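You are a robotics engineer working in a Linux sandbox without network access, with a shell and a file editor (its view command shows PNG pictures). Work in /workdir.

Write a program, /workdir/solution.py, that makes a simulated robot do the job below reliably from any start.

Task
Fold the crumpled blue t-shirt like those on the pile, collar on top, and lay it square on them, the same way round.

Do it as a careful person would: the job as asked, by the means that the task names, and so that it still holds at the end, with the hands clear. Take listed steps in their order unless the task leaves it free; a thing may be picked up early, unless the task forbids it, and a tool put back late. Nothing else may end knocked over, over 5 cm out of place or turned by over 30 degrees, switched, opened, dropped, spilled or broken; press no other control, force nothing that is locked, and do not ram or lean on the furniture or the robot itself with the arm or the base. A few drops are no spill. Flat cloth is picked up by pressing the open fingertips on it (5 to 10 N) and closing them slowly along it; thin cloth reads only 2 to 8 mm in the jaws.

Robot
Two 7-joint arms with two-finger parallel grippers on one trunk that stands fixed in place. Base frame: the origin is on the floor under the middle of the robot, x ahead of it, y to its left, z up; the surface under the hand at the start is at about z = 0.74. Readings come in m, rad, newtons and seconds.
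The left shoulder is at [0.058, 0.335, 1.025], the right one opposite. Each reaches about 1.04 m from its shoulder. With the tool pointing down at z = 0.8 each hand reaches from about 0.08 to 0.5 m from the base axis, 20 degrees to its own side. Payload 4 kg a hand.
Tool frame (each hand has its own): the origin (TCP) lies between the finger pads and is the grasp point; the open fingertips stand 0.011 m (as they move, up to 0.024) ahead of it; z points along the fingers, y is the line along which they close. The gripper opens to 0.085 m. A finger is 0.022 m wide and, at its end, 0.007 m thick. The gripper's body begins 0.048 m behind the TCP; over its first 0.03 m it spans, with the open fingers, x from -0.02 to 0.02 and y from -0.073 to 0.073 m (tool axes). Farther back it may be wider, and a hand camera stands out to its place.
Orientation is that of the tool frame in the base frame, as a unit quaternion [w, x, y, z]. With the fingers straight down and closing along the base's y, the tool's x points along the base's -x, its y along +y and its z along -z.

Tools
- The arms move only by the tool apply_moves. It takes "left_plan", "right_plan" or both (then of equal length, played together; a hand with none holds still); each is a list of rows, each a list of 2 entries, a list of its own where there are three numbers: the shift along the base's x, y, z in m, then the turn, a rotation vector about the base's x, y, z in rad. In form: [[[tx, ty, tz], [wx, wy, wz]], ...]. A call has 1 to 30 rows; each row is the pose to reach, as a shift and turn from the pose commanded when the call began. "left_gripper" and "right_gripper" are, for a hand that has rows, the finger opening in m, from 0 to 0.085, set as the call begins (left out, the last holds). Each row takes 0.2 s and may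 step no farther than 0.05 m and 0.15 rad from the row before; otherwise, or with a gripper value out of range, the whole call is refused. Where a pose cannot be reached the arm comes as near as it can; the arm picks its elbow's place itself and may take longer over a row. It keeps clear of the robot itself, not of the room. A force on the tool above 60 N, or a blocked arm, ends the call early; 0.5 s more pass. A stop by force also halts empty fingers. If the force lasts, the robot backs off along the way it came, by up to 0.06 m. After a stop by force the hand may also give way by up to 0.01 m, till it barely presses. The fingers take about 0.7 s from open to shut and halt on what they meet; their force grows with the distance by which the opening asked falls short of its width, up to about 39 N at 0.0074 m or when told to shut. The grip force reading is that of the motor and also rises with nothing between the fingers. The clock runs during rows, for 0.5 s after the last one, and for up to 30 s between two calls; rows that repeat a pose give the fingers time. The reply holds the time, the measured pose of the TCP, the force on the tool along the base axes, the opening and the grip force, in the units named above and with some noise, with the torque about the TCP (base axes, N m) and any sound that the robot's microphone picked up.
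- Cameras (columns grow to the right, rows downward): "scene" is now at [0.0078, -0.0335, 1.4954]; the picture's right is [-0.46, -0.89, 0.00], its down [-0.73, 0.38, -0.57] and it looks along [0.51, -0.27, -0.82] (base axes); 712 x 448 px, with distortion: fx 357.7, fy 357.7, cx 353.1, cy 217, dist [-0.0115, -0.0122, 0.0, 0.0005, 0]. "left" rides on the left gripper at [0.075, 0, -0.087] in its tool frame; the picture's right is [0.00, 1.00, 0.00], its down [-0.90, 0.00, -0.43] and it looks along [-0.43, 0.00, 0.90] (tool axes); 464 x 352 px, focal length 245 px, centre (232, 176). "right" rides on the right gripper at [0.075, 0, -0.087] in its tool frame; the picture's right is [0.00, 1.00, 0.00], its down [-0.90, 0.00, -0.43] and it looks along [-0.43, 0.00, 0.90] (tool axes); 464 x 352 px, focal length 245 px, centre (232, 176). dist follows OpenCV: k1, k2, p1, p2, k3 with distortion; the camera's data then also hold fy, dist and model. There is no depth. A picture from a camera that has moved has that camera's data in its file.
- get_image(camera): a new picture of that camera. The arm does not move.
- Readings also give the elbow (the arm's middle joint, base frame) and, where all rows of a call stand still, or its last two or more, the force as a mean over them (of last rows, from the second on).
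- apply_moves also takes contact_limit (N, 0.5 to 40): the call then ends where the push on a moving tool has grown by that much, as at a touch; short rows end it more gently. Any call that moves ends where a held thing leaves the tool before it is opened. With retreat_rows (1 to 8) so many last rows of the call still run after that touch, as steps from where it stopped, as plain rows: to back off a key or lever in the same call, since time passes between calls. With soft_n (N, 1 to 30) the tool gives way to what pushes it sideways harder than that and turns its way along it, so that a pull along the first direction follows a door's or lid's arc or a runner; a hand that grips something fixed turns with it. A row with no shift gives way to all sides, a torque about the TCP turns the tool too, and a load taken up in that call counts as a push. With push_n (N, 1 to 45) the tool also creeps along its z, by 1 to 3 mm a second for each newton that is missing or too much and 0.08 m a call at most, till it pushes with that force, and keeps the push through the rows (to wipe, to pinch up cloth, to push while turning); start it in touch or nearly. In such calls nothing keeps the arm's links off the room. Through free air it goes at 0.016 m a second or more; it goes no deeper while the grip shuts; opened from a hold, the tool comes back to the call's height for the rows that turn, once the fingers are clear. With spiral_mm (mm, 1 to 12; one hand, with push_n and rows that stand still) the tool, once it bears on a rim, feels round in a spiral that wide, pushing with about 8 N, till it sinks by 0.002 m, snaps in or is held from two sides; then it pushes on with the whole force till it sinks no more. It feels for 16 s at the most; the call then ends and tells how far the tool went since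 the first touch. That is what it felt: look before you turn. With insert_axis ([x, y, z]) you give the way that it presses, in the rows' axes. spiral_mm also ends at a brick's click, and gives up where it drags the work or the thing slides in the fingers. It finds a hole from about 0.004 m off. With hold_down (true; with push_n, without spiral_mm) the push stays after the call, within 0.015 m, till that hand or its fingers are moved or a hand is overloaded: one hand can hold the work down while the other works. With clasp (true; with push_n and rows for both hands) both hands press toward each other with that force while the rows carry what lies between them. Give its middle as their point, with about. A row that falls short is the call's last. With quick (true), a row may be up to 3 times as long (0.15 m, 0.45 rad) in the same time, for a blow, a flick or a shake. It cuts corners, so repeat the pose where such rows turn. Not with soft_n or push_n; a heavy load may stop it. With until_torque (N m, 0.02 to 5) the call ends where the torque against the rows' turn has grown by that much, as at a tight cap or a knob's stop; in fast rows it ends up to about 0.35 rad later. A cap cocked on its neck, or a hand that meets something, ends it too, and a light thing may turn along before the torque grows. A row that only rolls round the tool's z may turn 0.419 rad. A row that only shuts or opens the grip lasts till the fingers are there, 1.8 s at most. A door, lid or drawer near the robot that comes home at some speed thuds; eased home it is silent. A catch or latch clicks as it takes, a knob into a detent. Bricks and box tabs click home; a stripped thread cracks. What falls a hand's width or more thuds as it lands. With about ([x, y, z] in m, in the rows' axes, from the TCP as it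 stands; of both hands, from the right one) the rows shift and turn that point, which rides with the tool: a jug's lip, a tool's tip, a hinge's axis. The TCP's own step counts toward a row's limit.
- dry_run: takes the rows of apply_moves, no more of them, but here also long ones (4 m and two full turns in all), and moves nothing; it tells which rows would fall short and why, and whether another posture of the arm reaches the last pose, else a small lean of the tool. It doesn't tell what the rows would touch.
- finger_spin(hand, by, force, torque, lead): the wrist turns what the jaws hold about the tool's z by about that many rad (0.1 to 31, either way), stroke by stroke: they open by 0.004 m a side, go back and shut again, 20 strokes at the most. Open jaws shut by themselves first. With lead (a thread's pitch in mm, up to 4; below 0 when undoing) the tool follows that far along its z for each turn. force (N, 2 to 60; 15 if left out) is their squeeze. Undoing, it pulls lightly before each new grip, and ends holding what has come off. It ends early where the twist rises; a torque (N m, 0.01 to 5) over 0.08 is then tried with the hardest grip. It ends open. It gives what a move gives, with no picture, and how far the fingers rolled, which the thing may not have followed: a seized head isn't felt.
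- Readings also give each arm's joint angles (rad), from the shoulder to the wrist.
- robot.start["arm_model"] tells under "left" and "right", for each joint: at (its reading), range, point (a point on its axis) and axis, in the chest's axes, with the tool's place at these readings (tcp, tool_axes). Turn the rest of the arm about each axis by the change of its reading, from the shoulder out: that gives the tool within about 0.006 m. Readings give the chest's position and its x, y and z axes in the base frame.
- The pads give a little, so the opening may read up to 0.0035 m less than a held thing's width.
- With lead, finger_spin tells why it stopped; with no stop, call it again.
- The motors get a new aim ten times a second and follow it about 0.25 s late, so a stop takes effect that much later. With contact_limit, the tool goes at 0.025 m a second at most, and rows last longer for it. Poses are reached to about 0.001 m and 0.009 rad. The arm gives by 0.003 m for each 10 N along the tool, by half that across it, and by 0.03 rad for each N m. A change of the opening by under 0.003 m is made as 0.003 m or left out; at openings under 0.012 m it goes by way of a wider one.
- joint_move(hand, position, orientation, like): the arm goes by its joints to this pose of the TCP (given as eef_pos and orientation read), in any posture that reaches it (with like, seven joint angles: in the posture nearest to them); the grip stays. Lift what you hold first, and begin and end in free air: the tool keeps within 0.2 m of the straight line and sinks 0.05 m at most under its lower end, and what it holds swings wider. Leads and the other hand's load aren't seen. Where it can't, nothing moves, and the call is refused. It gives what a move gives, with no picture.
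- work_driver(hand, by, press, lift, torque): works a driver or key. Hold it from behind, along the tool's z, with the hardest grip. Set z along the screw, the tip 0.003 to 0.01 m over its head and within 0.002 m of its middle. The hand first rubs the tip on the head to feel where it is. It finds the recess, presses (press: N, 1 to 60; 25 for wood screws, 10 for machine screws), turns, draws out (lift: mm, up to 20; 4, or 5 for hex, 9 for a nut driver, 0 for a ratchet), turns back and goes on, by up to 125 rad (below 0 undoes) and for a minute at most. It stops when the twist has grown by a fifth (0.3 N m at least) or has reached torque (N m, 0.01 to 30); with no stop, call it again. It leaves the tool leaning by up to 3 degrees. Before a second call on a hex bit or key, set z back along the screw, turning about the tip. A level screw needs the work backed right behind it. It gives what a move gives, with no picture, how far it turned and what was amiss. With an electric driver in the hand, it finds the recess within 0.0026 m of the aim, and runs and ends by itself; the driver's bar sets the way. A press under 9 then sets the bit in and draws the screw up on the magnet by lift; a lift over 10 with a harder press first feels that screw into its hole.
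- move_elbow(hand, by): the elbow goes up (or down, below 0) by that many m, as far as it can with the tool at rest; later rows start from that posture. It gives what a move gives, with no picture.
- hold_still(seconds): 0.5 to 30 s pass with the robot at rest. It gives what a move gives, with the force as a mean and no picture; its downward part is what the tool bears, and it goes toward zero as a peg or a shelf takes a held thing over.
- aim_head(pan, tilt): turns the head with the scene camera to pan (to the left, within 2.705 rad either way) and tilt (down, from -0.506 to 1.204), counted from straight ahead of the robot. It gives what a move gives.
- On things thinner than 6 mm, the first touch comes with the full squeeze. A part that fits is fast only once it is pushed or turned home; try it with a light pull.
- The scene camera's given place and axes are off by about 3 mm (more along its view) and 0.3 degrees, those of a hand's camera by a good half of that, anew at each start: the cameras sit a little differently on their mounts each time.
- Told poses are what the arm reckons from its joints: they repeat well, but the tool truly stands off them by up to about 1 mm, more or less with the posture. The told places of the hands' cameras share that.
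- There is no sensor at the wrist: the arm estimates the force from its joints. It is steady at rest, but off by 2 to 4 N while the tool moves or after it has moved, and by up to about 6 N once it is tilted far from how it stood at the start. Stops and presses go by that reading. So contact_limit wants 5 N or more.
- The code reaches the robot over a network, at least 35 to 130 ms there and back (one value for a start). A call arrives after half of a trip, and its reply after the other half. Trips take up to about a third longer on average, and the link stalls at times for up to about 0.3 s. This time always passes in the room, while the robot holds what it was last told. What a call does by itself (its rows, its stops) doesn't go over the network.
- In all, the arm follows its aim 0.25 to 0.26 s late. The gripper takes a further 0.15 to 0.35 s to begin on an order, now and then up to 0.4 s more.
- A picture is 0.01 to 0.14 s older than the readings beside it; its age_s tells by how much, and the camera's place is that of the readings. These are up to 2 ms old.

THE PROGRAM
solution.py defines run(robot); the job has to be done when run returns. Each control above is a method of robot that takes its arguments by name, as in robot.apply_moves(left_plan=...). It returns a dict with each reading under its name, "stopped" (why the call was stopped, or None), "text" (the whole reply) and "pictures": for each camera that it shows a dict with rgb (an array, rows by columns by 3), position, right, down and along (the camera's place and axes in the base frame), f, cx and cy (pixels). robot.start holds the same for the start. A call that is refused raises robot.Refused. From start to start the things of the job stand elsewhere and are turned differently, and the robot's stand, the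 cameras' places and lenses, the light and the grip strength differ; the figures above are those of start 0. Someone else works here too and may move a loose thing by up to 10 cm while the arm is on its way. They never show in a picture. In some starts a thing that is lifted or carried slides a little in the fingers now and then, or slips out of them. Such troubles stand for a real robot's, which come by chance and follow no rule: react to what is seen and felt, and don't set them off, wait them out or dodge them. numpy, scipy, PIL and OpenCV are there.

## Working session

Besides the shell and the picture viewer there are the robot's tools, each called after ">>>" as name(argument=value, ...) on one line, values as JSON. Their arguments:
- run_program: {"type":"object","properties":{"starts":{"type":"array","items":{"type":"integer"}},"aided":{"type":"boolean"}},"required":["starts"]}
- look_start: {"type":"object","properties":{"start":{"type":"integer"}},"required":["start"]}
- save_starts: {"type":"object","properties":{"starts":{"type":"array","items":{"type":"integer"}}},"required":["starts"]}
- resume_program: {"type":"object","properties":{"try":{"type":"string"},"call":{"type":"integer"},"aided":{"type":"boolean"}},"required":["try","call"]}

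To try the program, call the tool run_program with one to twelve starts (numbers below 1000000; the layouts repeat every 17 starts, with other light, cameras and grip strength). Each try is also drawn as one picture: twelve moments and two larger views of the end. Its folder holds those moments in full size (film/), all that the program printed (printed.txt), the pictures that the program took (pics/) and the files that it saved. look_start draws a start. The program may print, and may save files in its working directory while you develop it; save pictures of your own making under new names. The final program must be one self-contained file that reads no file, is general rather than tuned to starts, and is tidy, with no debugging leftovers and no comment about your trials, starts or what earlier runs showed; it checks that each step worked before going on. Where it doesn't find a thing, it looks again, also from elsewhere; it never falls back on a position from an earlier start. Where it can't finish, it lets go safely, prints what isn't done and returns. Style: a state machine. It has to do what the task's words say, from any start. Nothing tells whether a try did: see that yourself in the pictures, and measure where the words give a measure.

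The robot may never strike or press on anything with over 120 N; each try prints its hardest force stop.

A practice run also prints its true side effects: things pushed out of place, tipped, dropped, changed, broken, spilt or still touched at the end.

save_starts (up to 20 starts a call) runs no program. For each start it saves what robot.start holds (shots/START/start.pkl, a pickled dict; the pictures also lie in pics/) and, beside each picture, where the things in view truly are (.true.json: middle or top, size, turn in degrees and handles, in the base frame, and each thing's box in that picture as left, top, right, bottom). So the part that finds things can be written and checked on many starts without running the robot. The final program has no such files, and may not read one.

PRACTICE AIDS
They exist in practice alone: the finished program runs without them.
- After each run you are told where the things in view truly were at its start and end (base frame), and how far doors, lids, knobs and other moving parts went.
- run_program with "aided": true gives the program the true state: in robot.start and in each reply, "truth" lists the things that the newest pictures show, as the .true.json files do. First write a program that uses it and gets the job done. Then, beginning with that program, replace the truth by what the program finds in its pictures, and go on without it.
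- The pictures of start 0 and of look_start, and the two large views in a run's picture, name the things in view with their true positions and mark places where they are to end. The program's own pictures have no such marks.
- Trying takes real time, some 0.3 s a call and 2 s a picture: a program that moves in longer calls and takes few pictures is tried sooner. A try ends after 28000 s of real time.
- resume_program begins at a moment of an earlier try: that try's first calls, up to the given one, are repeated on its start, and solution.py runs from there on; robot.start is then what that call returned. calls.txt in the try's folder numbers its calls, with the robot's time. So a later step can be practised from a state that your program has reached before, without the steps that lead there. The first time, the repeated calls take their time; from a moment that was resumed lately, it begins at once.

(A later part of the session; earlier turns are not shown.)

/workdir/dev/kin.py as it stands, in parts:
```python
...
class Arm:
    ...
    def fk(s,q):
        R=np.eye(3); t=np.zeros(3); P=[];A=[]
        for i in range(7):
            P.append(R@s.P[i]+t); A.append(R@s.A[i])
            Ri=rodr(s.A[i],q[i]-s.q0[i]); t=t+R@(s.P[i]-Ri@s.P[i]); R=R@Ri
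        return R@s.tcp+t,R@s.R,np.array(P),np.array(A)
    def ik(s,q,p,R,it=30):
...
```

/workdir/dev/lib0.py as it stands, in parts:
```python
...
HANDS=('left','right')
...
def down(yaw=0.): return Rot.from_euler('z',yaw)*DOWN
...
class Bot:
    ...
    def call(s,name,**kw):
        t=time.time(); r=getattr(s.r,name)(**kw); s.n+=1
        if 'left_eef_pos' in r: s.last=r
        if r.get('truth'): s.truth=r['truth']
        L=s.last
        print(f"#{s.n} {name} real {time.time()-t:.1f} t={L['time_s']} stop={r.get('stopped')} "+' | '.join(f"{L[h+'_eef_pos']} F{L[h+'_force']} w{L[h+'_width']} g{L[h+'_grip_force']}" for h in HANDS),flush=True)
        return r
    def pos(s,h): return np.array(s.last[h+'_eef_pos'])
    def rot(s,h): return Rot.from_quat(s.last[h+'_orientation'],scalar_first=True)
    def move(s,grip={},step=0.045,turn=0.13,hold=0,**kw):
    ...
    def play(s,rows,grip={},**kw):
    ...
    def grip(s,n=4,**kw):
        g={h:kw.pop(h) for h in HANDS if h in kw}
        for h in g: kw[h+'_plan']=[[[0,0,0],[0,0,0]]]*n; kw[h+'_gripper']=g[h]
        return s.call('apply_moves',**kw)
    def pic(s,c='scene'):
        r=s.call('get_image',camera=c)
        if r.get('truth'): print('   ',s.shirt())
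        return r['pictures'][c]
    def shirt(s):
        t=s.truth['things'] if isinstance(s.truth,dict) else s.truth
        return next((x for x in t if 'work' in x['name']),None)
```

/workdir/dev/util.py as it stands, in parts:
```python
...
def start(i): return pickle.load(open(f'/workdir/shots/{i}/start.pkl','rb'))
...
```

View /tmp/t.png

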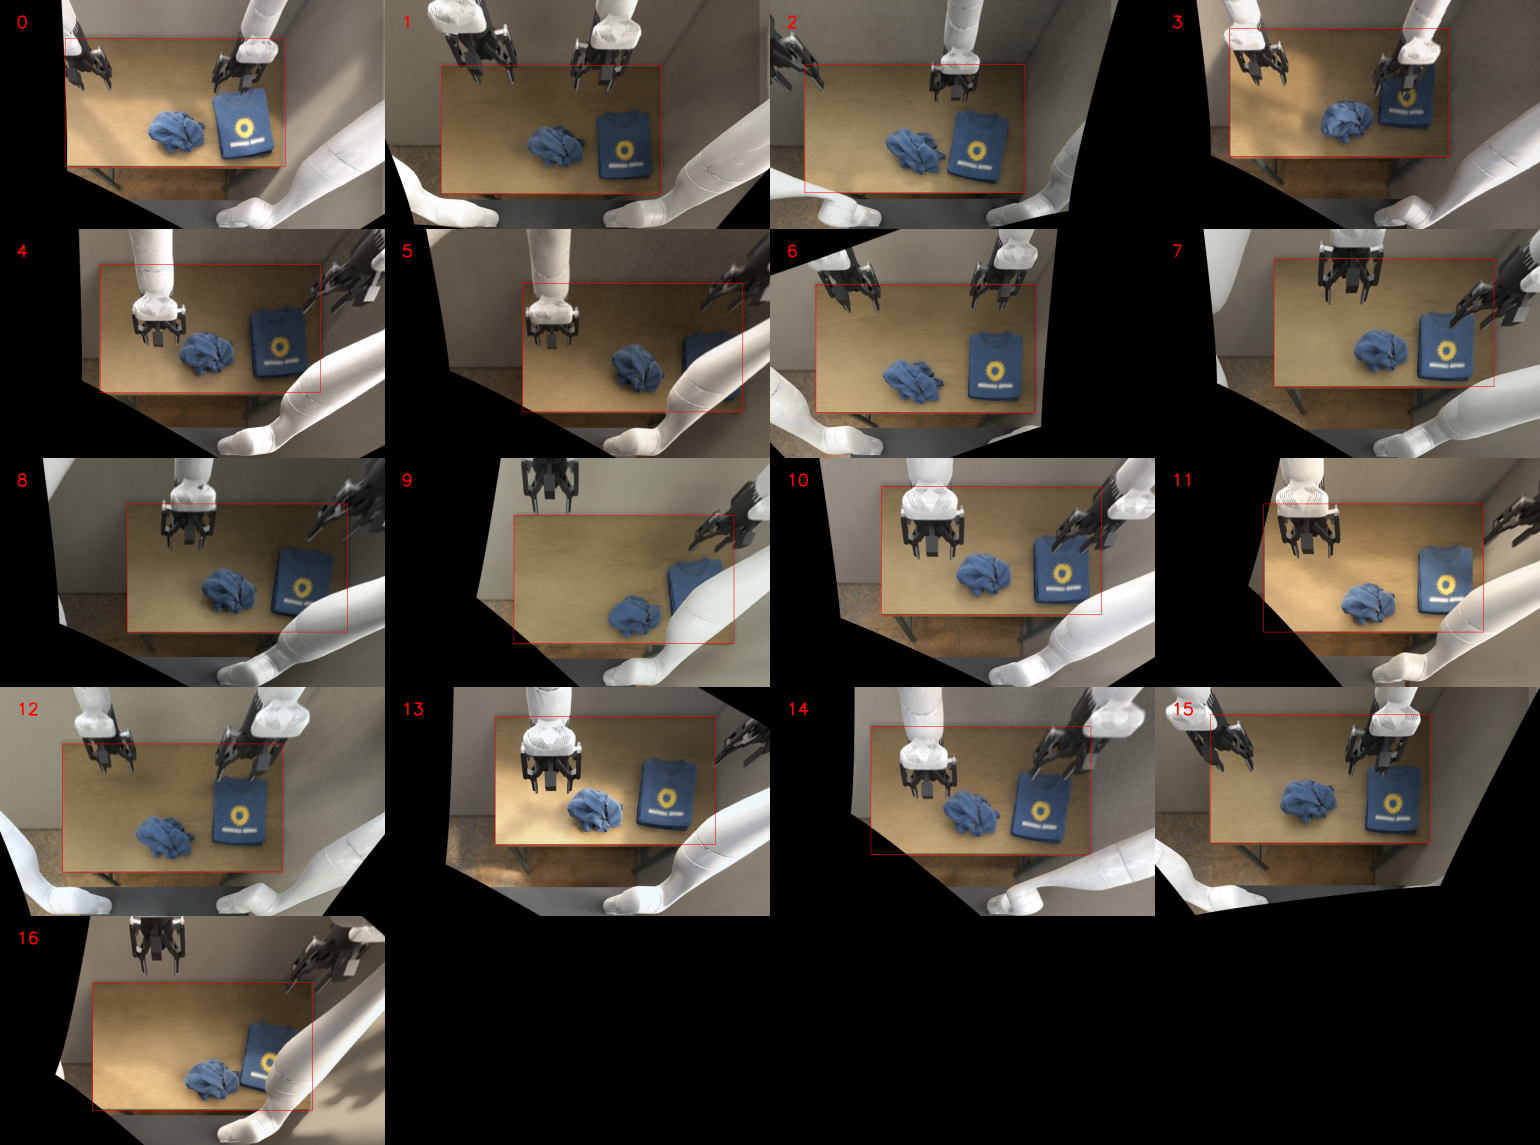

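```bash
cd /workdir/dev; cat > e3.py <<'E'
SIDE={'left':1,'right':-1}; OTHER={'left':'right','right':'left'}
TABLES={(0.508,-0.066):(0,0.344,0.546),(0.431,-0.024):(1,0.194,0.594),(0.401,0.097):(2,0.2,0.711),(0.56,-0.129):(3,0.398,0.495),(0.458,-0.447):(4,0.254,0.15),(0.393,0.118):(5,0.251,0.651),(0.493,-0.332):(6,0.302,0.207),(0.372,-0.434):(7,0.239,0.198),(0.425,-0.253):(8,0.302,0.309),(0.407,-0.006):(9,0.242,0.561),(0.536,-0.19):(10,0.338,0.351),(0.336,-0.244):(11,0.191,0.396)}
rad=np.radians
def shoulder(h): return np.array([0.058,0.335*SIDE[h],1.025])
def apr(a,p,r): return Rot.from_euler('z',a)*Rot.from_euler('y',-p-np.pi/2)*down(np.pi)*Rot.from_euler('z',r)
def nat(h,p,yaw=None,r=0.70):
    p=np.array(p,float); d=p-shoulder(h); a=np.arctan2(d[1],d[0])
    for t in rad(np.arange(-90,60,1.)):
        if np.hypot(np.hypot(*d[:2])-0.31*np.cos(t),d[2]-0.31*np.sin(t))<r: break
    else: t=np.arctan2(d[2],np.hypot(*d[:2]))
    return p,apr(a,t,0 if yaw is None else a-yaw)
def project(cam,P):
    d=P-cam['position']; z=np.maximum(d@cam['along'],1e-3); x=d@cam['right']/z; y=d@cam['down']/z
    if cam.get('dist') is not None:
        k1,k2,p1,p2,k3=cam['dist']; r2=np.minimum(x*x+y*y,2.5); s=1+k1*r2+k2*r2**2
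        x,y=x*s+p2*(r2+2*x*x), y*s+2*p2*x*y
    return cam['f']*x+cam['cx'],cam['f']*y+cam['cy']
def blue(rgb):
    f=cv2.GaussianBlur(rgb,(0,0),0.7).astype(np.float32); return (f[...,2]-f[...,0])/(f[...,2]+f[...,0]+10)>0.13
def find_tip(b,h,H):
    g=np.stack(np.meshgrid(np.arange(-.14,.14,.005)+H[0],np.arange(-.14,.14,.005)+H[1],np.arange(0.80,1.25,.005),indexing='ij'),-1).reshape(-1,3)
    for c in ('scene',h):
        cam=b.pic(c); m=blue(cam['rgb']); u,v=np.round(project(cam,g)).astype(int)
        ok=(u>=0)&(v>=0)&(u<m.shape[1])&(v<m.shape[0]); g,u,v=g[ok],u[ok],v[ok]; g=g[m[v,u]]
    if len(g)==0: raise SystemExit('no tip')
    zs=np.unique(g[:,2].round(3)); gaps=np.nonzero(np.diff(zs)>0.012)[0]
    z0=zs[gaps[-1]+1] if len(gaps) else zs[0]
    q=g[(g[:,2]>z0+0.01)&(g[:,2]<z0+0.04)]
    tip=np.r_[q[:,:2].mean(0),z0]; print('TIP',tip,np.ptp(q[:,:2],axis=0))
    return tip
def run(robot):
    b=Bot(robot); print('wall',time.time())
    sh=b.shirt(); c=np.array(sh['centre']); k,x0,yl=TABLES[tuple(sh['centre'][:2])]
    arms={h:Arm(robot.start,h) for h in HANDS}
    PQ=np.array([0,-0.15,0,1.35,0,1.0,np.pi/2]); park={}
    for h in HANDS:
        best=None
        for j7 in rad([0,90,-90]):
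            q=PQ.copy(); q[6]=j7; p,R,_,_=arms[h].fk(q)
            if best is None or R[2,0]>best[2][2,0]: best=(q,p,R)
        q,p,R=best; park[h]=(p,Rot.from_matrix(R),q); print('park',q,p,R[:,2])
    def gopark():
        for h in HANDS:
            p,R,q=park[h]
            try: r=b.call('joint_move',hand=h,position=p.tolist(),orientation=R.as_quat(scalar_first=True).tolist(),like=q.tolist()); print(r[h+'_joint angles'])
            except robot.Refused as e: print('REFUSED',e)
    def go(**kw):
        r=b.move(**kw)
        for h in HANDS:
            if h in kw:
                p=(kw[h][-1] if isinstance(kw[h],list) else kw[h])[0]
                if p is not None and np.linalg.norm(b.pos(h)-p)>0.015: print('SHORT',h,p,'\n',r['text'])
        return r
    Q=dict(quick=True,step=0.08,turn=0.24)
    gopark()
    b.call('aim_head',pan=float(np.arctan2(yl-0.45,x0+0.35))*0.6,tilt=0.93); b.pic(); b.pic('left'); b.pic('right')
    yp=yl-0.79
    H=np.array([max(0.48,x0+0.16),np.clip(0,yp+0.3,yl-0.28)])
    p=np.array([x0+0.15,min(yl-0.1,0.5),0.79])
    go(left=nat('left',p),grip={'left':0.04}); go(left=nat('left',p-[0,0,0.05]),contact_limit=7); b.call('hold_still',seconds=0.5)
    go(left=nat('left',p+[0,0,0.15]),grip={'left':0.085})
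    def low(h,roll=1.): return apr(-SIDE[h]*rad(80),rad(-35),-SIDE[h]*np.pi*roll)
    def ready(h): return (np.r_[H+[-0.025,SIDE[h]*0.16],0.87],low(h))
    def side(h,z): return (np.r_[H+[0,SIDE[h]*0.2],z],apr(-SIDE[h]*rad(55),rad(-20),-SIDE[h]*np.pi/2))
    A,B='right','left'
    go(left=[side(B,1.0),side(B,1.1)])
    if k%3==0: p=c+[0,0.03,0.04]
    elif k%3==1: p=c+[0,0,0.008]
    else:
        q=np.array(sh['corners'][[0,3,2,1][k//3]]); d=(c-q)*[1,1,0]; p=q+d/np.linalg.norm(d)*0.025; p[2]=0.764
    yaw=None
    if k%3==2: yaw=(np.arctan2(d[1],d[0])+1.0)%np.pi-1.0
    go(right=nat(A,(p[0],p[1],0.93),yaw))
    go(right=nat(A,p,yaw)); b.grip(n=1,right=0.0)
    go(right=[nat(A,(p[0],p[1],0.95),yaw),nat(A,(*H,1.3)),nat(A,(*H,1.55))],left=[side(B,1.1),side(B,1.0),ready(B)],**Q)
    for rnd in range(2):
        tip=find_tip(b,B,H); R=low(B); d=R.apply([0,0,1])*[1,1,0]
        go(**{B:[(tip-0.09*d-[0,0,0.015],R),(tip-[0,0,0.015],R),(tip+[0,0,0.03],R)]}); b.grip(n=1,**{B:0.0}); b.pic(B)
        L=np.linalg.norm(b.pos(A)-b.pos(B)); print('LENGTH',L)
        if rnd==1: break
        go(**{A:side(A,1.25),B:side(B,1.4)},**Q); b.pic()
        go(**{A:[side(A,1.2),(side(A,1.05)[0]+[0,SIDE[A]*0.03,0],low(A,0.8)),ready(A)],B:[side(B,1.6),nat(B,(*H,1.78)),nat(B,(*H,1.78))]},grip={A:0.085},**Q)
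        A,B=B,A
    def nearest(h):
        return int(np.argmin(np.linalg.norm(np.array(b.shirt()['own_corners'])-b.pos(h),axis=1)))
    hem=min(HANDS,key=nearest); sl=OTHER[hem]; ih,isl=nearest(hem),nearest(sl); print('HOLD',hem,ih,isl)
    y={hem:yl-0.07 if hem=='left' else yp+0.1}; y[sl]=y[hem]+SIDE[sl]*(L-0.03)
    xs=max(x0+0.05,0.3)
    def mid(h): return (np.array([H[0],y[h]*0.7+H[1]*0.3,1.55 if h==A else 1.25]),side(h,1)[1] if h==B else nat(h,(H[0],y[h],1.55))[1])
    go(**{h:[mid(h),nat(h,(0.5,y[h],1.4))] for h in HANDS},**Q)
    b.pic()
    ye={hem:y[hem],sl:float(np.clip(y[sl],yp+0.09,yl-0.03))}; xe=min(xs+0.54,0.88)
    go(**{h:[nat(h,(xs,y[h],1.32)),nat(h,(xs+0.36,y[h],1.0)),nat(h,(xe,ye[h],0.80))] for h in HANDS},quick=True,step=0.06,turn=0.2)
    def release():
        b.grip(n=1,left=0.06,right=0.06)
        go(**{h:nat(h,b.pos(h)+[-0.02,0,0.16]) for h in HANDS})
        gopark(); b.pic(); b.pic('left'); b.pic('right')
    release()
    pairs=[[(ih,5-isl),(0,1)],[(2,3),(0,1)],[(ih,5-isl),(ih,5-isl)],[(ih,5-isl),(0,1)]][k%4]
    for pair in pairs:
        sh=b.shirt(); c=np.array(sh['centre']); pts=sorted([np.array(sh['own_corners'][i%4]) for i in pair],key=lambda p:-p[1]); print('PAIR',pair,pts)
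        if min(p[2] for p in pts)<0.73: print('off table'); return
        P={};Y={}
        for h,q in zip(HANDS,pts):
            d=(c-q)*[1,1,0]; d/=np.linalg.norm(d); P[h]=np.r_[(q+0.03*d)[:2],0.763]
            s=P[h]-shoulder(h); a=np.arctan2(s[1],s[0])
            Y[h]=None if np.hypot(*s[:2])>0.69 else a+(np.arctan2(d[1],d[0])-a+np.pi/2)%np.pi-np.pi/2
        w=[0.04,0.06][k%2]
        Rr={h:nat(h,P[h],Y[h])[1] for h in HANDS}
        go(**{h:(P[h]+[0,0,0.07],Rr[h]) for h in HANDS},grip={h:w for h in HANDS})
        if k<6:
            go(**{h:(P[h],Rr[h]) for h in HANDS})
            b.grip(n=2,left=w,right=w,push_n=7)
            b.grip(n=1,left=0,right=0,push_n=7)
        else:
            go(**{h:[(P[h]+[0,0,0.004],Rr[h]),(P[h]-[0,0,0.003],Rr[h])] for h in HANDS})
            b.grip(n=1,left=0,right=0)
        b.pic('left'); b.pic('right')
        sep,D={(0,1):(0.44,0.72),(2,3):(0.74,0.62)}.get(pair,(0.53,0.82))
        yc=yl-0.36; y={h:yc+SIDE[h]*sep/2 for h in HANDS}
        go(**{h:[nat(h,P[h]+[0,0,0.12],Y[h]),nat(h,(0.55,y[h],1.2)),nat(h,(0.55,y[h],0.8+D))] for h in HANDS},**Q)
        b.pic()
        xs=max(x0-0.08,0.27); xe=min(x0+0.64,0.92)
        z1=min(0.74+D,0.74+(xe-xs)-0.05)
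        go(**{h:[nat(h,(xs,y[h],0.78+D)),nat(h,(xs,y[h],z1)),nat(h,(xs+0.4,y[h],z1-0.33)),nat(h,(xe,y[h],0.79))] for h in HANDS},quick=True,step=0.06,turn=0.2)
        release()
    print('wall',time.time())
E
cat > mock0.py <<'E'
import sys; sys.path.insert(0,'/workdir/dev')
from util import start
from kin import *
import runpy
class Mock:
    class Refused(Exception): pass
    def __init__(s,i):
        import json
        s.start=start(i); s.start['truth']=json.load(open(f'/workdir/shots/{i}/pics/000_scene.true.json'))['things']
        s.A={h:Arm(s.start,h) for h in('left','right')}; s.q={h:s.A[h].q0 for h in s.A}; s.t=0; s.n=0
    def rep(s):
        r=dict(s.start); r['time_s']=round(s.t,1); r['text']=str(s.q)
        for h in s.A:
            p,R,P,_=s.A[h].fk(s.q[h]); r[h+'_eef_pos']=p.round(4).tolist(); r[h+'_orientation']=Rot.from_matrix(R).as_quat(scalar_first=True); r[h+'_joint angles']=s.q[h].round(2)
        return r
    def joint_move(s,hand,like,**k): s.q[hand]=np.array(like); return s.rep()
    def aim_head(s,**k): return s.rep()
    hold_still=aim_head
    def get_image(s,camera): return s.rep()
    def apply_moves(s,**k):
        for h in s.A:
            if h+'_plan' in k:
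                p0,R0,_,_=s.A[h].fk(s.q[h]); n=len(k[h+'_plan']); ymin=9
                for t,w in k[h+'_plan']:
                    q,e=s.A[h].ik(s.q[h],p0+t,Rot.from_rotvec(w).as_matrix()@R0)
                    if e>0.004: print('!!ERR',h,round(e,3),(p0+t).round(2),q.round(2))
                    if abs(q-s.q[h]).max()>0.6: print('!!FAST',h,(q-s.q[h]).round(2),(p0+t).round(2))
                    s.q[h]=q; P=s.A[h].fk(q)[2]
                    if h=='right' and P[3:,1].min()<s.wall+0.1: print('!!WALL',P[3].round(2),P[5].round(2),(p0+t).round(2))
                    if P[3:,2].min()<0.88: print('!!LOW',h,P[3].round(2),P[5].round(2))
        s.t+=n*0.2+0.6
        return s.rep()
if __name__=='__main__':
  for i in map(int,sys.argv[1:]):
    print('!!START',i)
    g={}; exec(open('/workdir/solution.py').read(),g); m=Mock(i)
    k,x0,yl=g['TABLES'][tuple(m.start['truth'][0]['centre'][:2])]; m.wall=yl-1.22
    def tip(b,h,H):
        m.start['truth'][0]['own_corners']=[[x0+0.45,yl-0.68,0.741],[x0+0.1,yl-0.66,0.741],[x0+0.1,yl-0.45,0.741],[x0+0.45,yl-0.05,0.741]]
        return np.r_[H+[0.02,-0.02],0.98 if h=='left' else 0.87]
    g['find_tip']=tip; g['run'](m)
E
cd ..; cat dev/lib0.py dev/kin.py dev/e3.py > solution.py; python3 dev/mock0.py 1 2 3 5 | grep -E '!!|park|Error|HOLD|PAIR' | cut -c1-150 | head -90
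```

```text
!!START 1
park [ 0.   -0.15  0.    1.35  0.    1.    0.  ] [0.54021067 0.32854947 1.37276946] [ 8.08557637e-01  2.29893445e-05 -5.88417706e-01]
park [ 0.   -0.15  0.    1.35  0.    1.    0.  ] [ 0.54027984 -0.32878513  1.37258165] [ 8.08406300e-01 -6.66061120e-05 -5.88629782e-01]
!!ERR left 0.016 [0.48 0.3  1.6 ] [-0.69  0.43  0.54  0.03 -2.02  1.9  -1.08]
!!FAST left [-0.29  0.21  0.03 -0.63 -0.46 -0.05 -0.44] [0.48 0.3  1.6 ]
!!ERR left 0.012 [0.48 0.28 1.62] [-0.62  0.36  0.68  0.03 -2.04  1.83 -0.94]
!!ERR left 0.007 [0.48 0.25 1.64] [-0.52  0.3   0.81  0.03 -2.    1.75 -0.81]
!!FAST left [ 0.66 -0.12  0.22  0.27  0.47 -0.12  0.29] [0.48 0.2  1.69]
!!FAST left [ 0.66 -0.11  0.03  0.15  0.63 -0.27  0.16] [0.48 0.18 1.71]
HOLD left 2 2
!!ERR left 0.013 [0.35 0.52 1.34] [-0.53  0.1   0.1   0.82 -0.03  2.04  0.01]
!!FAST left [-0.58 -0.09 -0.85  0.14  0.27  0.   -0.14] [0.35 0.52 1.34]
!!ERR left 0.03 [0.3  0.52 1.32] [-0.63  0.04  0.06  0.99 -0.    2.04  0.02]
!!ERR left 0.007 [0.34 0.52 1.28] [-0.61  0.14 -0.    0.95  0.    2.04 -0.01]
!!ERR right 0.015 [ 0.35 -0.33  1.34] [ 0.07 -0.04  0.06  0.96 -0.    2.04  0.02]
!!ERR right 0.032 [ 0.3  -0.33  1.32] [ 0.04 -0.12  0.02  1.14  0.    2.04  0.02]
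!!ERR right 0.004 [ 0.34 -0.33  1.28] [ 0.04 -0.    0.03  1.09  0.    2.04  0.02]
PAIR (2, 3) [array([0.644, 0.544, 0.741]), array([0.294, 0.144, 0.741])]
!!ERR right 0.019 [ 0.27 -0.14  1.4 ] [ 0.78 -0.08  0.03  0.82 -0.    2.04  0.01]
!!ERR right 0.008 [ 0.27 -0.14  1.35] [ 0.79 -0.06  0.04  0.93  0.    2.04  0.01]
PAIR (0, 1) [array([ 0.294, -0.066,  0.741]), array([ 0.644, -0.086,  0.741])]
!!START 2
park [ 0.   -0.15  0.    1.35  0.    1.    0.  ] [0.5404679  0.32849967 1.37272712] [ 8.08490110e-01 -3.22753527e-04 -5.88511477e-01]
park [ 0.   -0.15  0.    1.35  0.    1.    0.  ] [ 0.54043945 -0.32863274  1.37276554] [ 8.08478868e-01 -5.03820583e-05 -5.88525376e-01]
!!ERR left 0.005 [0.48 0.42 1.53] [-0.92  0.58  0.05  0.03 -1.67  2.02 -0.91]
!!FAST left [-0.11  0.25 -0.15 -0.71 -0.18 -0.02 -0.52] [0.48 0.42 1.53]
!!ERR left 0.045 [0.48 0.42 1.6 ] [-0.94  0.53  0.27  0.03 -1.93  1.94 -0.97]
!!ERR left 0.039 [0.48 0.4  1.62] [-0.9   0.45  0.58  0.03 -2.13  1.88 -0.84]
!!ERR left 0.032 [0.48 0.37 1.64] [-0.84  0.37  0.87  0.03 -2.29  1.81 -0.71]
!!ERR left 0.023 [0.48 0.35 1.67] [-0.76  0.31  1.1   0.03 -2.37  1.73 -0.59]
!!ERR left 0.013 [0.48 0.32 1.69] [-0.63  0.25  1.28  0.03 -2.35  1.65 -0.47]
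!!FAST left [ 1.11 -0.06  0.52  0.3   0.61 -0.1   0.3 ] [0.48 0.27 1.73]
!!FAST left [ 0.61  0.08  0.56  0.21  0.03 -0.14  0.25] [0.48 0.25 1.76]
!!WALL [ 0.34 -0.42  1.33] [ 0.42 -0.21  1.11] [0.46 0.04 0.93]
HOLD left 2 2
!!WALL [ 0.28 -0.45  1.37] [ 0.37 -0.17  1.24] [0.49 0.06 1.07]
!!WALL [ 0.25 -0.51  1.35] [ 0.35 -0.22  1.28] [0.49 0.01 1.13]
!!WALL [ 0.23 -0.57  1.33] [ 0.33 -0.27  1.32] [ 0.48 -0.03  1.19]
!!WALL [ 0.22 -0.61  1.29] [ 0.31 -0.32  1.36] [ 0.48 -0.08  1.25]
!!WALL [ 0.25 -0.6   1.29] [ 0.33 -0.32  1.42] [ 0.48 -0.1   1.27]
!!WALL [ 0.25 -0.57  1.31] [ 0.34 -0.32  1.48] [ 0.49 -0.12  1.3 ]
!!WALL [ 0.25 -0.54  1.34] [ 0.34 -0.31  1.54] [ 0.49 -0.14  1.32]
!!WALL [ 0.25 -0.5   1.36] [ 0.34 -0.3   1.59] [ 0.49 -0.17  1.35]
!!WALL [ 0.24 -0.45  1.39] [ 0.34 -0.28  1.63] [ 0.5  -0.19  1.37]
!!FAST left [-0.33 -0.13 -0.84  0.    0.53  0.   -0.17] [0.35 0.64 1.34]
!!ERR left 0.011 [0.3  0.64 1.32] [-0.92  0.21 -0.01  0.74  0.    2.04  0.01]
!!FAST left [-0.46 -0.06 -0.73  0.12  0.31  0.   -0.12] [0.3  0.64 1.32]
!!FAST right [ 0.08 -0.19  0.67  0.05 -0.55  0.    0.22] [ 0.4  -0.21  1.36]
!!ERR right 0.015 [ 0.35 -0.21  1.34] [-0.64  0.11 -1.25  0.88 -2.98 -2.04  3.05]
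!!ERR right 0.03 [ 0.3  -0.21  1.32] [-1.27  0.1  -1.89  1.06 -3.03 -2.04  3.05]
!!FAST right [-0.64 -0.01 -0.65  0.17 -0.05  0.    0.  ] [ 0.3  -0.21  1.32]
!!ERR right 0.006 [ 0.34 -0.21  1.28] [-0.44  0.13 -1.03  1.02 -3.02 -2.04  3.05]
!!FAST right [ 0.84  0.03  0.86 -0.04  0.01  0.    0.  ] [ 0.34 -0.21  1.28]
PAIR (2, 3) [array([0.65 , 0.661, 0.741]), array([0.3  , 0.261, 0.741])]
!!ERR left 0.005 [0.27 0.72 1.26] [-1.08  0.38  0.    0.69 -0.    2.04  0.01]
PAIR (2, 3) [array([0.65 , 0.661, 0.741]), array([0.3  , 0.261, 0.741])]
!!ERR left 0.005 [0.27 0.72 1.26] [-1.08  0.38  0.    0.69 -0.    2.04  0.01]
!!START 3
park [ 0.   -0.15  0.    1.35  0.    1.    0.  ] [0.54047061 0.32877585 1.37267265] [ 8.08421955e-01 -1.80746657e-04 -5.88604621e-01]
park [ 0.   -0.15  0.    1.35  0.    1.    0.  ] [ 0.54023192 -0.32865007  1.37258378] [ 8.08480211e-01 -2.75296281e-04 -5.88524182e-01]
!!ERR left 0.021 [0.56 0.2  1.6 ] [-0.34  0.46 -0.08  0.03 -1.1   1.7  -1.09]
!!ERR left 0.013 [0.56 0.18 1.62] [-0.23  0.41  0.07  0.03 -1.08  1.61 -0.96]
!!ERR left 0.005 [0.56 0.15 1.64] [-0.1   0.37  0.19  0.03 -1.01  1.51 -0.84]
HOLD left 2 2
!!ERR left 0.008 [0.45 0.43 1.32] [-0.24  0.23  0.01  0.71 -0.01  2.04  0.02]
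!!FAST left [-0.43 -0.02 -0.79  0.08  0.3   0.   -0.15] [0.45 0.43 1.32]
!!ERR right 0.008 [ 0.45 -0.43  1.32] [-0.25  0.23 -0.01  0.71  0.    2.04  0.01]
PAIR (2, 3) [array([0.848, 0.445, 0.741]), array([0.498, 0.045, 0.741])]
!!ERR left 0.01 [0.32 0.51 1.4 ] [-0.34 -0.03  0.25  0.76  0.    2.04  0.01]
!!ERR left 0.011 [0.32 0.51 1.35] [-0.32  0.    0.28  0.9  -0.01  2.04  0.02]
!!ERR left 0.01 [0.32 0.51 1.29] [-0.41  0.06  0.21  1.02 -0.01  2.04  0.04]
!!ERR right 0.024 [ 0.32 -0.23  1.4 ] [ 0.41 -0.11  0.06  0.85  0.    2.04  0.01]
!!ERR right 0.018 [ 0.32 -0.23  1.35] [ 0.42 -0.07  0.06  0.98  0.    2.04  0.01]
!!ERR right 0.01 [ 0.32 -0.23  1.29] [ 0.42 -0.02  0.07  1.1   0.    2.04  0.02]
PAIR (0, 1) [array([ 0.498, -0.165,  0.741]), array([ 0.848, -0.185,  0.741])]
!!ERR left 0.005 [0.32 0.35 1.38] [-0.08 -0.14  0.03  0.92 -0.    2.04  0.02]
!!ERR left 0.009 [0.32 0.35 1.33] [-0.05 -0.11  0.04  1.03  0.    2.04  0.02]
!!ERR left 0.01 [0.32 0.35 1.29] [-0.05 -0.06  0.04  1.14  0.    2.04  0.02]
!!ERR right 0.007 [ 0.32 -0.09  1.33] [ 0.64  0.12 -0.16  0.8   0.03  2.04 -0.01]
!!ERR right 0.014 [ 0.32 -0.09  1.29] [ 0.74  0.16 -0.02  0.9   0.    2.04  0.01]
!!START 5
park [ 0.   -0.15  0.    1.35  0.    1.    0.  ] [0.54021646 0.32873164 1.37273516] [ 8.08463114e-01 -1.15048869e-04 -5.88547356e-01]
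park [ 0.   -0.15  0.    1.35  0.    1.    0.  ] [ 0.54010866 -0.32853989  1.37273952] [ 8.08443007e-01 -1.92208747e-04 -5.88574658e-01]
HOLD left 2 2
!!FAST left [ 0.11 -0.16  0.71 -0.02 -0.61  0.    0.17] [0.4  0.08 1.36]
!!ERR left 0.012 [0.35 0.08 1.34] [ 0.36  0.21 -0.6   0.71 -2.94 -2.04  3.05]
!!ERR left 0.029 [0.3  0.08 1.32] [ 0.4   0.16 -0.55  0.88 -3.04 -2.04  3.05]
!!ERR left 0.008 [0.34 0.08 1.28] [ 0.38  0.25 -0.55  0.84 -2.99 -2.04  3.05]
PAIR (2, 3) [array([0.704, 0.1  , 0.741]), array([ 0.354, -0.3  ,  0.741])]
!!ERR left 0.008 [0.33 0.16 1.4 ] [-0.22  0.01 -0.77  0.7  -0.01  2.04  0.07]
```

```bash
cd /workdir/dev; python3 - <<'E'
s=open('e3.py').read()
a=s.index('def nat('); b=s.index('def project')
s=s[:a]+'''PIT=rad(np.arange(-90,70,.5))
def steepest(h,v):
    d=v[:3]-shoulder(h); z=np.c_[np.cos(PIT)*np.cos(v[3]),np.cos(PIT)*np.sin(v[3]),np.sin(PIT)]
    w=d-0.31*z; r=np.linalg.norm(w,axis=1); u=w/r[:,None]; up=[0,0,1]-u*u[:,2:]; up/=np.linalg.norm(up,axis=1)[:,None]
    cb=np.clip((r*r+0.314**2-0.421**2)/(2*r*0.314),-1,1); fore=u*cb[:,None]-up*np.sqrt(1-cb*cb)[:,None]
    rmax=max(np.interp(v[2],[0.85,1.1],[0.70,0.65]),r.min()+0.012)
    ok=(r<rmax)&((fore*z).sum(1)>np.cos(1.8))
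    return PIT[ok.argmax()] if ok.any() else PIT[r.argmin()]
def nat(h,p,yaw=None):
    p=np.array(p,float); d=p-shoulder(h); a=np.arctan2(d[1],d[0])
    return np.r_[p,a,-np.pi/2,0 if yaw is None else a-yaw]
def real(h,v): return v[:3],apr(v[3],max(v[4],steepest(h,v)),v[5])
CUR={}
def sweep(b,grip={},step=0.045,turn=0.13,**kw):
    paths={h:kw.pop(h) for h in HANDS if h in kw}; paths={h:(p if isinstance(p,list) else [p]) for h,p in paths.items()}
    n=max(map(len,paths.values())); W={h:np.array([np.r_[b.pos(h),CUR[h][3:]]]+p+[p[-1]]*(n-len(p))) for h,p in paths.items()}
    ts=np.linspace(0,n,10*n+1); D={}; cost=np.full(len(ts)-1,1e-6)
    for h in W:
        V=np.stack([np.interp(ts,range(n+1),c) for c in W[h].T],1); R=Rot.concatenate([b.rot(h)]+[real(h,v)[1] for v in V[1:]]); D[h]=(V[:,:3],R)
        cost=np.maximum(cost,np.maximum(np.linalg.norm(np.diff(V[:,:3],axis=0),axis=1)/step,(R[1:]*R[:-1].inv()).magnitude()/turn)); CUR[h]=W[h][-1]
    s=np.r_[0,np.cumsum(cost)]; at=np.linspace(0,s[-1],int(np.ceil(s[-1]))+1)[1:]
    rows={h:list(zip(np.stack([np.interp(at,s,c) for c in D[h][0].T],1),Slerp(s,D[h][1])(at))) for h in W}
    r=b.play(rows,grip,**kw)
    for h in W:
        if np.linalg.norm(b.pos(h)-W[h][-1][:3])>0.02: print('SHORT',h,W[h][-1],'\\n',r['text'])
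    return r
'''+s[b:]
a=s.index('    def go(**kw)'); b=s.index('    Q=dict')
s=s[:a]+'    def go(**kw): return sweep(b,**kw)\n'+s[b:]
s=s.replace("            p,R,q=park[h]\n","            p,R,q=park[h]; CUR[h]=np.r_[p,0,-0.63,0]\n")
a=s.index('    def low('); b=s.index("    A,B='right'")
s=s[:a]+'''    def low(h,p,roll=1.): return np.r_[p,-SIDE[h]*rad(70),rad(-35),-SIDE[h]*np.pi*roll]
    def ready(h): return low(h,np.r_[H+[-0.05,SIDE[h]*0.15],0.87])
    def side(h,z):
        v=nat(h,np.r_[H+[0,SIDE[h]*0.18],z]); v[4]=rad(-35); v[5]=-SIDE[h]*np.pi/2; return v
'''+s[b:]
s=s.replace("R=low(B); d=R.apply([0,0,1])*[1,1,0]","d=real(B,ready(B))[1].apply([0,0,1])*[1,1,0]")
s=s.replace("[(tip-0.09*d-[0,0,0.015],R),(tip-[0,0,0.015],R),(tip+[0,0,0.03],R)]","[low(B,tip-0.09*d-[0,0,0.015]),low(B,tip-[0,0,0.015]),low(B,tip+[0,0,0.03])]")
s=s.replace("(side(A,1.05)[0]+[0,SIDE[A]*0.03,0],low(A,0.8))","low(A,side(A,1.0)[:3]+[0,SIDE[A]*0.03,0],0.8)")
a=s.index('    def mid('); b=s.index("    go(**{h:[mid(h)")
s=s[:a]+'''    def mid(h):
        v=nat(h,(H[0],y[h]*0.7+H[1]*0.3,1.55 if h==A else 1.25)); v[5]=CUR[h][5]/2; return v
'''+s[b:]
s=s.replace("        Rr={h:nat(h,P[h],Y[h])[1] for h in HANDS}\n","")
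s=s.replace("(P[h]+[0,0,0.07],Rr[h])","nat(h,P[h]+[0,0,0.07],Y[h])").replace("(P[h],Rr[h])","nat(h,P[h],Y[h])").replace("(P[h]+[0,0,0.004],Rr[h])","nat(h,P[h]+[0,0,0.004],Y[h])").replace("(P[h]-[0,0,0.003],Rr[h])","nat(h,P[h]-[0,0,0.003],Y[h])")
s=s.replace("        w=[0.04,0.06][k%2]\n","        w=[0.04,0.06][k%2]\n        for h in HANDS: P[h][2]-=0.003*(k%2)\n")
open('e3.py','w').write(s)
E
cd ..; cat dev/lib0.py dev/kin.py dev/e3.py > solution.py; python3 dev/mock0.py 0 1 2 3 5 6 8 9 11 12 14 16 2>&1| grep -E '!!|Error|SHORT|File' | cut -c1-150 | head -90;  python3 dev/mock0.py 1 | grep '^#' | cut -c1-40 | tr '\n' ';'
```

```text
!!START 0
!!FAST left [ 0.62 -0.1   0.55 -0.09  0.11  0.21 -0.11] [0.5  0.24 1.1 ]
!!FAST left [-0.12  0.53 -0.44 -0.11 -0.37  0.67  0.31] [0.45 0.21 0.87]
!!FAST right [ 0.15 -0.18  0.13 -0.1   0.6  -0.1  -0.47] [ 0.52 -0.05  1.01]
!!START 1
!!FAST left [ 0.71 -0.11  0.56 -0.1   0.12  0.29 -0.12] [0.48 0.28 1.1 ]
!!ERR left 0.012 [0.47 0.28 0.98] [-1.24  0.25 -1.3   2.53  0.07 -0.36 -1.52]
!!ERR left 0.012 [0.46 0.27 0.96] [-1.29  0.53 -1.32  2.53  0.12 -0.33 -1.48]
!!FAST right [ 0.15 -0.17  0.14 -0.1   0.72 -0.05 -0.58] [ 0.49 -0.    1.01]
!!START 2
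!!FAST left [-0.6   0.1  -0.64  0.   -0.23 -0.04  0.26] [0.48 0.4  1.  ]
!!ERR left 0.009 [0.47 0.4  0.98] [-1.55  0.36 -1.3   2.53  0.19 -0.36 -1.53]
!!WALL [ 0.18 -0.41  1.42] [ 0.35 -0.21  1.59] [ 0.49 -0.15  1.33]
!!WALL [ 0.17 -0.43  1.42] [ 0.33 -0.23  1.61] [ 0.49 -0.17  1.35]
!!WALL [ 0.16 -0.44  1.42] [ 0.31 -0.25  1.62] [ 0.5  -0.19  1.38]
!!WALL [ 0.15 -0.45  1.42] [ 0.29 -0.27  1.62] [ 0.5  -0.21  1.4 ]
!!WALL [ 0.14 -0.46  1.42] [ 0.28 -0.27  1.63] [ 0.45 -0.21  1.38]
!!WALL [ 0.14 -0.45  1.42] [ 0.26 -0.26  1.63] [ 0.39 -0.21  1.36]
!!WALL [ 0.13 -0.47  1.41] [ 0.23 -0.26  1.62] [ 0.34 -0.21  1.34]
!!WALL [ 0.13 -0.49  1.41] [ 0.22 -0.25  1.6 ] [ 0.31 -0.21  1.31]
!!WALL [ 0.15 -0.46  1.41] [ 0.3  -0.24  1.57] [ 0.36 -0.21  1.27]
!!WALL [ 0.19 -0.44  1.41] [ 0.37 -0.22  1.54] [ 0.4  -0.21  1.23]
!!WALL [ 0.25 -0.43  1.39] [ 0.44 -0.21  1.5 ] [ 0.44 -0.21  1.19]
!!WALL [ 0.28 -0.43  1.37] [ 0.49 -0.21  1.46] [ 0.49 -0.21  1.15]
!!WALL [ 0.32 -0.43  1.35] [ 0.53 -0.21  1.43] [ 0.53 -0.21  1.12]
!!WALL [ 0.35 -0.42  1.32] [ 0.57 -0.21  1.39] [ 0.57 -0.21  1.08]
!!START 3
!!FAST left [ 1.41 -0.03  1.64  0.03  0.03 -0.25 -0.07] [0.56 0.04 1.75]
!!FAST left [ 0.11 -0.08  0.12 -0.01 -0.82  0.31  0.88] [0.56 0.09 1.71]
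!!START 5
!!FAST left [ 0.19  0.07  0.12 -0.    0.87  0.01 -0.61] [ 0.48 -0.1   1.75]
!!FAST left [-0.03 -0.15  0.23  0.04 -1.29 -0.13  1.03] [ 0.48 -0.09  1.72]
!!LOW left [ 0.26 -0.03  1.12] [ 0.31 -0.32  1.01]
!!LOW left [ 0.26 -0.03  1.12] [ 0.31 -0.32  1.01]
!!LOW left [ 0.26 -0.03  1.12] [ 0.31 -0.32  1.01]
!!LOW left [ 0.26 -0.03  1.12] [ 0.31 -0.32  1.01]
!!START 6
!!FAST left [-0.85  0.04 -0.85  0.01  0.13 -0.12 -0.23] [0.48 0.35 1.  ]
!!FAST left [ 0.81 -0.12  0.62 -0.09  0.12  0.32 -0.11] [0.48 0.34 1.1 ]
!!ERR left 0.004 [0.48 0.34 1.01] [-1.31  0.02 -1.23  2.53  0.15 -0.35 -1.65]
!!ERR left 0.013 [0.47 0.34 0.98] [-1.42  0.24 -1.33  2.53  0.15 -0.35 -1.56]
!!ERR left 0.01 [0.47 0.33 0.96] [-1.47  0.55 -1.32  2.53  0.23 -0.31 -1.52]
!!FAST right [ 0.17 -0.15  0.2  -0.1   0.76  0.05 -0.61] [0.49 0.05 1.01]
!!START 8
!!FAST left [ 0.21  0.13 -0.01 -0.04  0.78  0.1  -0.37] [ 0.48 -0.07  1.77]
!!FAST left [-0.06 -0.21  0.35  0.06 -0.81 -0.21  0.41] [ 0.48 -0.05  1.75]
!!FAST left [-0.47 -0.   -0.5  -0.01 -0.96  0.17  1.  ] [ 0.48 -0.03  1.72]
!!START 9
!!FAST left [ 0.6  -0.1   0.58 -0.08 -0.01  0.18  0.01] [0.48 0.1  1.1 ]
!!FAST left [ 0.18  0.14 -0.08 -0.04  0.72  0.12 -0.27] [ 0.48 -0.07  1.77]
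!!FAST left [-0.39 -0.02 -0.38 -0.01 -1.12  0.13  1.12] [ 0.48 -0.04  1.72]
!!ERR right 0.009 [ 0.27 -0.38  1.46] [-0.27 -0.93  0.04  2.53  0.12 -0.73 -0.11]
!!START 11
!!ERR left 0.005 [0.47 0.17 0.96] [-0.79  0.43 -1.08  2.53  0.13 -0.47 -1.64]
!!FAST left [ 1.   -0.05  1.06  0.    0.08 -0.2   0.03] [0.48 0.01 1.77]
!!START 12
!!ERR left 0.009 [0.47 0.25 0.99] [-1.06  0.21 -1.22  2.53  0.03 -0.38 -1.51]
!!FAST left [-0.64  0.21 -0.64  0.   -0.07 -0.03  0.12] [0.47 0.25 0.99]
!!ERR left 0.012 [0.47 0.24 0.96] [-1.16  0.49 -1.3   2.53  0.04 -0.37 -1.45]
!!ERR left 0.005 [0.46 0.24 0.94] [-1.19  0.73 -1.28  2.53  0.07 -0.32 -1.44]
!!FAST right [ 0.16 -0.19  0.13 -0.11  0.68 -0.11 -0.54] [ 0.49 -0.04  1.01]
!!START 14
!!FAST left [ 0.62 -0.1   0.56 -0.09  0.1   0.2  -0.09] [0.5  0.18 1.1 ]
!!FAST left [-0.4   0.46 -0.66 -0.09  0.06  0.63 -0.08] [0.45 0.15 0.87]
!!FAST left [-0.75 -0.37  0.1   0.   -0.07 -0.56 -0.67] [0.5  0.03 1.75]
!!START 16
!!ERR left 0.005 [0.47 0.17 0.97] [-0.73  0.35 -1.    2.53  0.2  -0.47 -1.73]
!!FAST left [-0.63  0.24 -0.62  0.   -0.01 -0.02  0.04] [0.47 0.17 0.97]
!!FAST left [ 0.9  -0.05  0.98  0.    0.08 -0.2   0.02] [0.48 0.01 1.77]
!!FAST left [ 0.59 -0.01  0.62  0.01 -0.08 -0.06  0.09] [ 0.48 -0.    1.78]
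#1 joint_move real 0.0 t=0 stop=None [0.;#2 joint_move real 0.0 t=0 stop=None [0.;#3 aim_head real 0.0 t=0 stop=None [0.54;#4 get_image real 0.0 t=0 stop=None [0.5;#5 get_image real 0.0 t=0 stop=None [0.5;#6 get_image real 0.0 t=0 stop=None [0.5;#7 apply_moves real 0.0 t=3.6 stop=None ;#8 apply_moves real 0.0 t=4.6 stop=None ;#9 hold_still real 0.0 t=4.6 stop=None [;#10 apply_moves real 0.0 t=6.2 stop=None;#11 apply_moves real 0.0 t=9.6 stop=None;#12 apply_moves real 0.0 t=12.8 stop=Non;#13 apply_moves real 0.0 t=14.2 stop=Non;#14 apply_moves real 0.0 t=15.0 stop=Non;#15 apply_moves real 0.1 t=18.2 stop=Non;#16 apply_moves real 0.0 t=20.0 stop=Non;#17 apply_moves real 0.0 t=20.8 stop=Non;#18 get_image real 0.0 t=20.8 stop=None ;#19 apply_moves real 0.0 t=23.2 stop=Non;#20 get_image real 0.0 t=23.2 stop=None ;#21 apply_moves real 0.0 t=26.4 stop=Non;#22 apply_moves real 0.0 t=28.0 stop=Non;#23 apply_moves real 0.0 t=28.8 stop=Non;#24 get_image real 0.0 t=28.8 stop=None ;#25 apply_moves real 0.0 t=31.8 stop=Non;#26 get_image real 0.0 t=31.8 stop=None ;#27 apply_moves real 0.0 t=36.0 stop=Non;#28 apply_moves real 0.0 t=36.8 stop=Non;#29 apply_moves real 0.0 t=38.2 stop=Non;#30 joint_move real 0.0 t=38.2 stop=None;#31 joint_move real 0.0 t=38.2 stop=None;#32 get_image real 0.0 t=38.2 stop=None ;#33 get_image real 0.0 t=38.2 stop=None ;#34 get_image real 0.0 t=38.2 stop=None ;#35 apply_moves real 0.1 t=42.6 stop=Non;#36 apply_moves real 0.0 t=43.6 stop=Non;#37 apply_moves real 0.0 t=44.6 stop=Non;#38 apply_moves real 0.0 t=45.4 stop=Non;#39 get_image real 0.0 t=45.4 stop=None ;#40 get_image real 0.0 t=45.4 stop=None ;#41 apply_moves real 0.0 t=48.6 stop=Non;#42 get_image real 0.0 t=48.6 stop=None ;#43 apply_moves real 0.1 t=53.2 stop=Non;#44 apply_moves real 0.0 t=54.0 stop=Non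;#45 apply_moves real 0.0 t=55.4 stop=Non;#46 joint_move real 0.0 t=55.4 stop=None;#47 joint_move real 0.0 t=55.4 stop=None;#48 get_image real 0.0 t=55.4 stop=None ;#49 get_image real 0.0 t=55.4 stop=None ;#50 get_image real 0.0 t=55.4 stop=None ;#51 apply_moves real 0.0 t=59.2 stop=Non;#52 apply_moves real 0.0 t=60.2 stop=Non;#53 apply_moves real 0.0 t=61.2 stop=Non;#54 apply_moves real 0.0 t=62.0 stop=Non;#55 get_image real 0.0 t=62.0 stop=None ;#56 get_image real 0.0 t=62.0 stop=None ;#57 apply_moves real 0.0 t=65.4 stop=Non;#58 get_image real 0.0 t=65.4 stop=None ;#59 apply_moves real 0.1 t=72.0 stop=Non;#60 apply_moves real 0.0 t=73.4 stop=Non;#61 apply_moves real 0.0 t=74.2 stop=Non;#62 apply_moves real 0.0 t=75.6 stop=Non;#63 joint_move real 0.0 t=75.6 stop=None;#64 joint_move real 0.0 t=75.6 stop=None;#65 get_image real 0.0 t=75.6 stop=None ;#66 get_image real 0.0 t=75.6 stop=None ;#67 get_image real 0.0 t=75.6 stop=None ;
```

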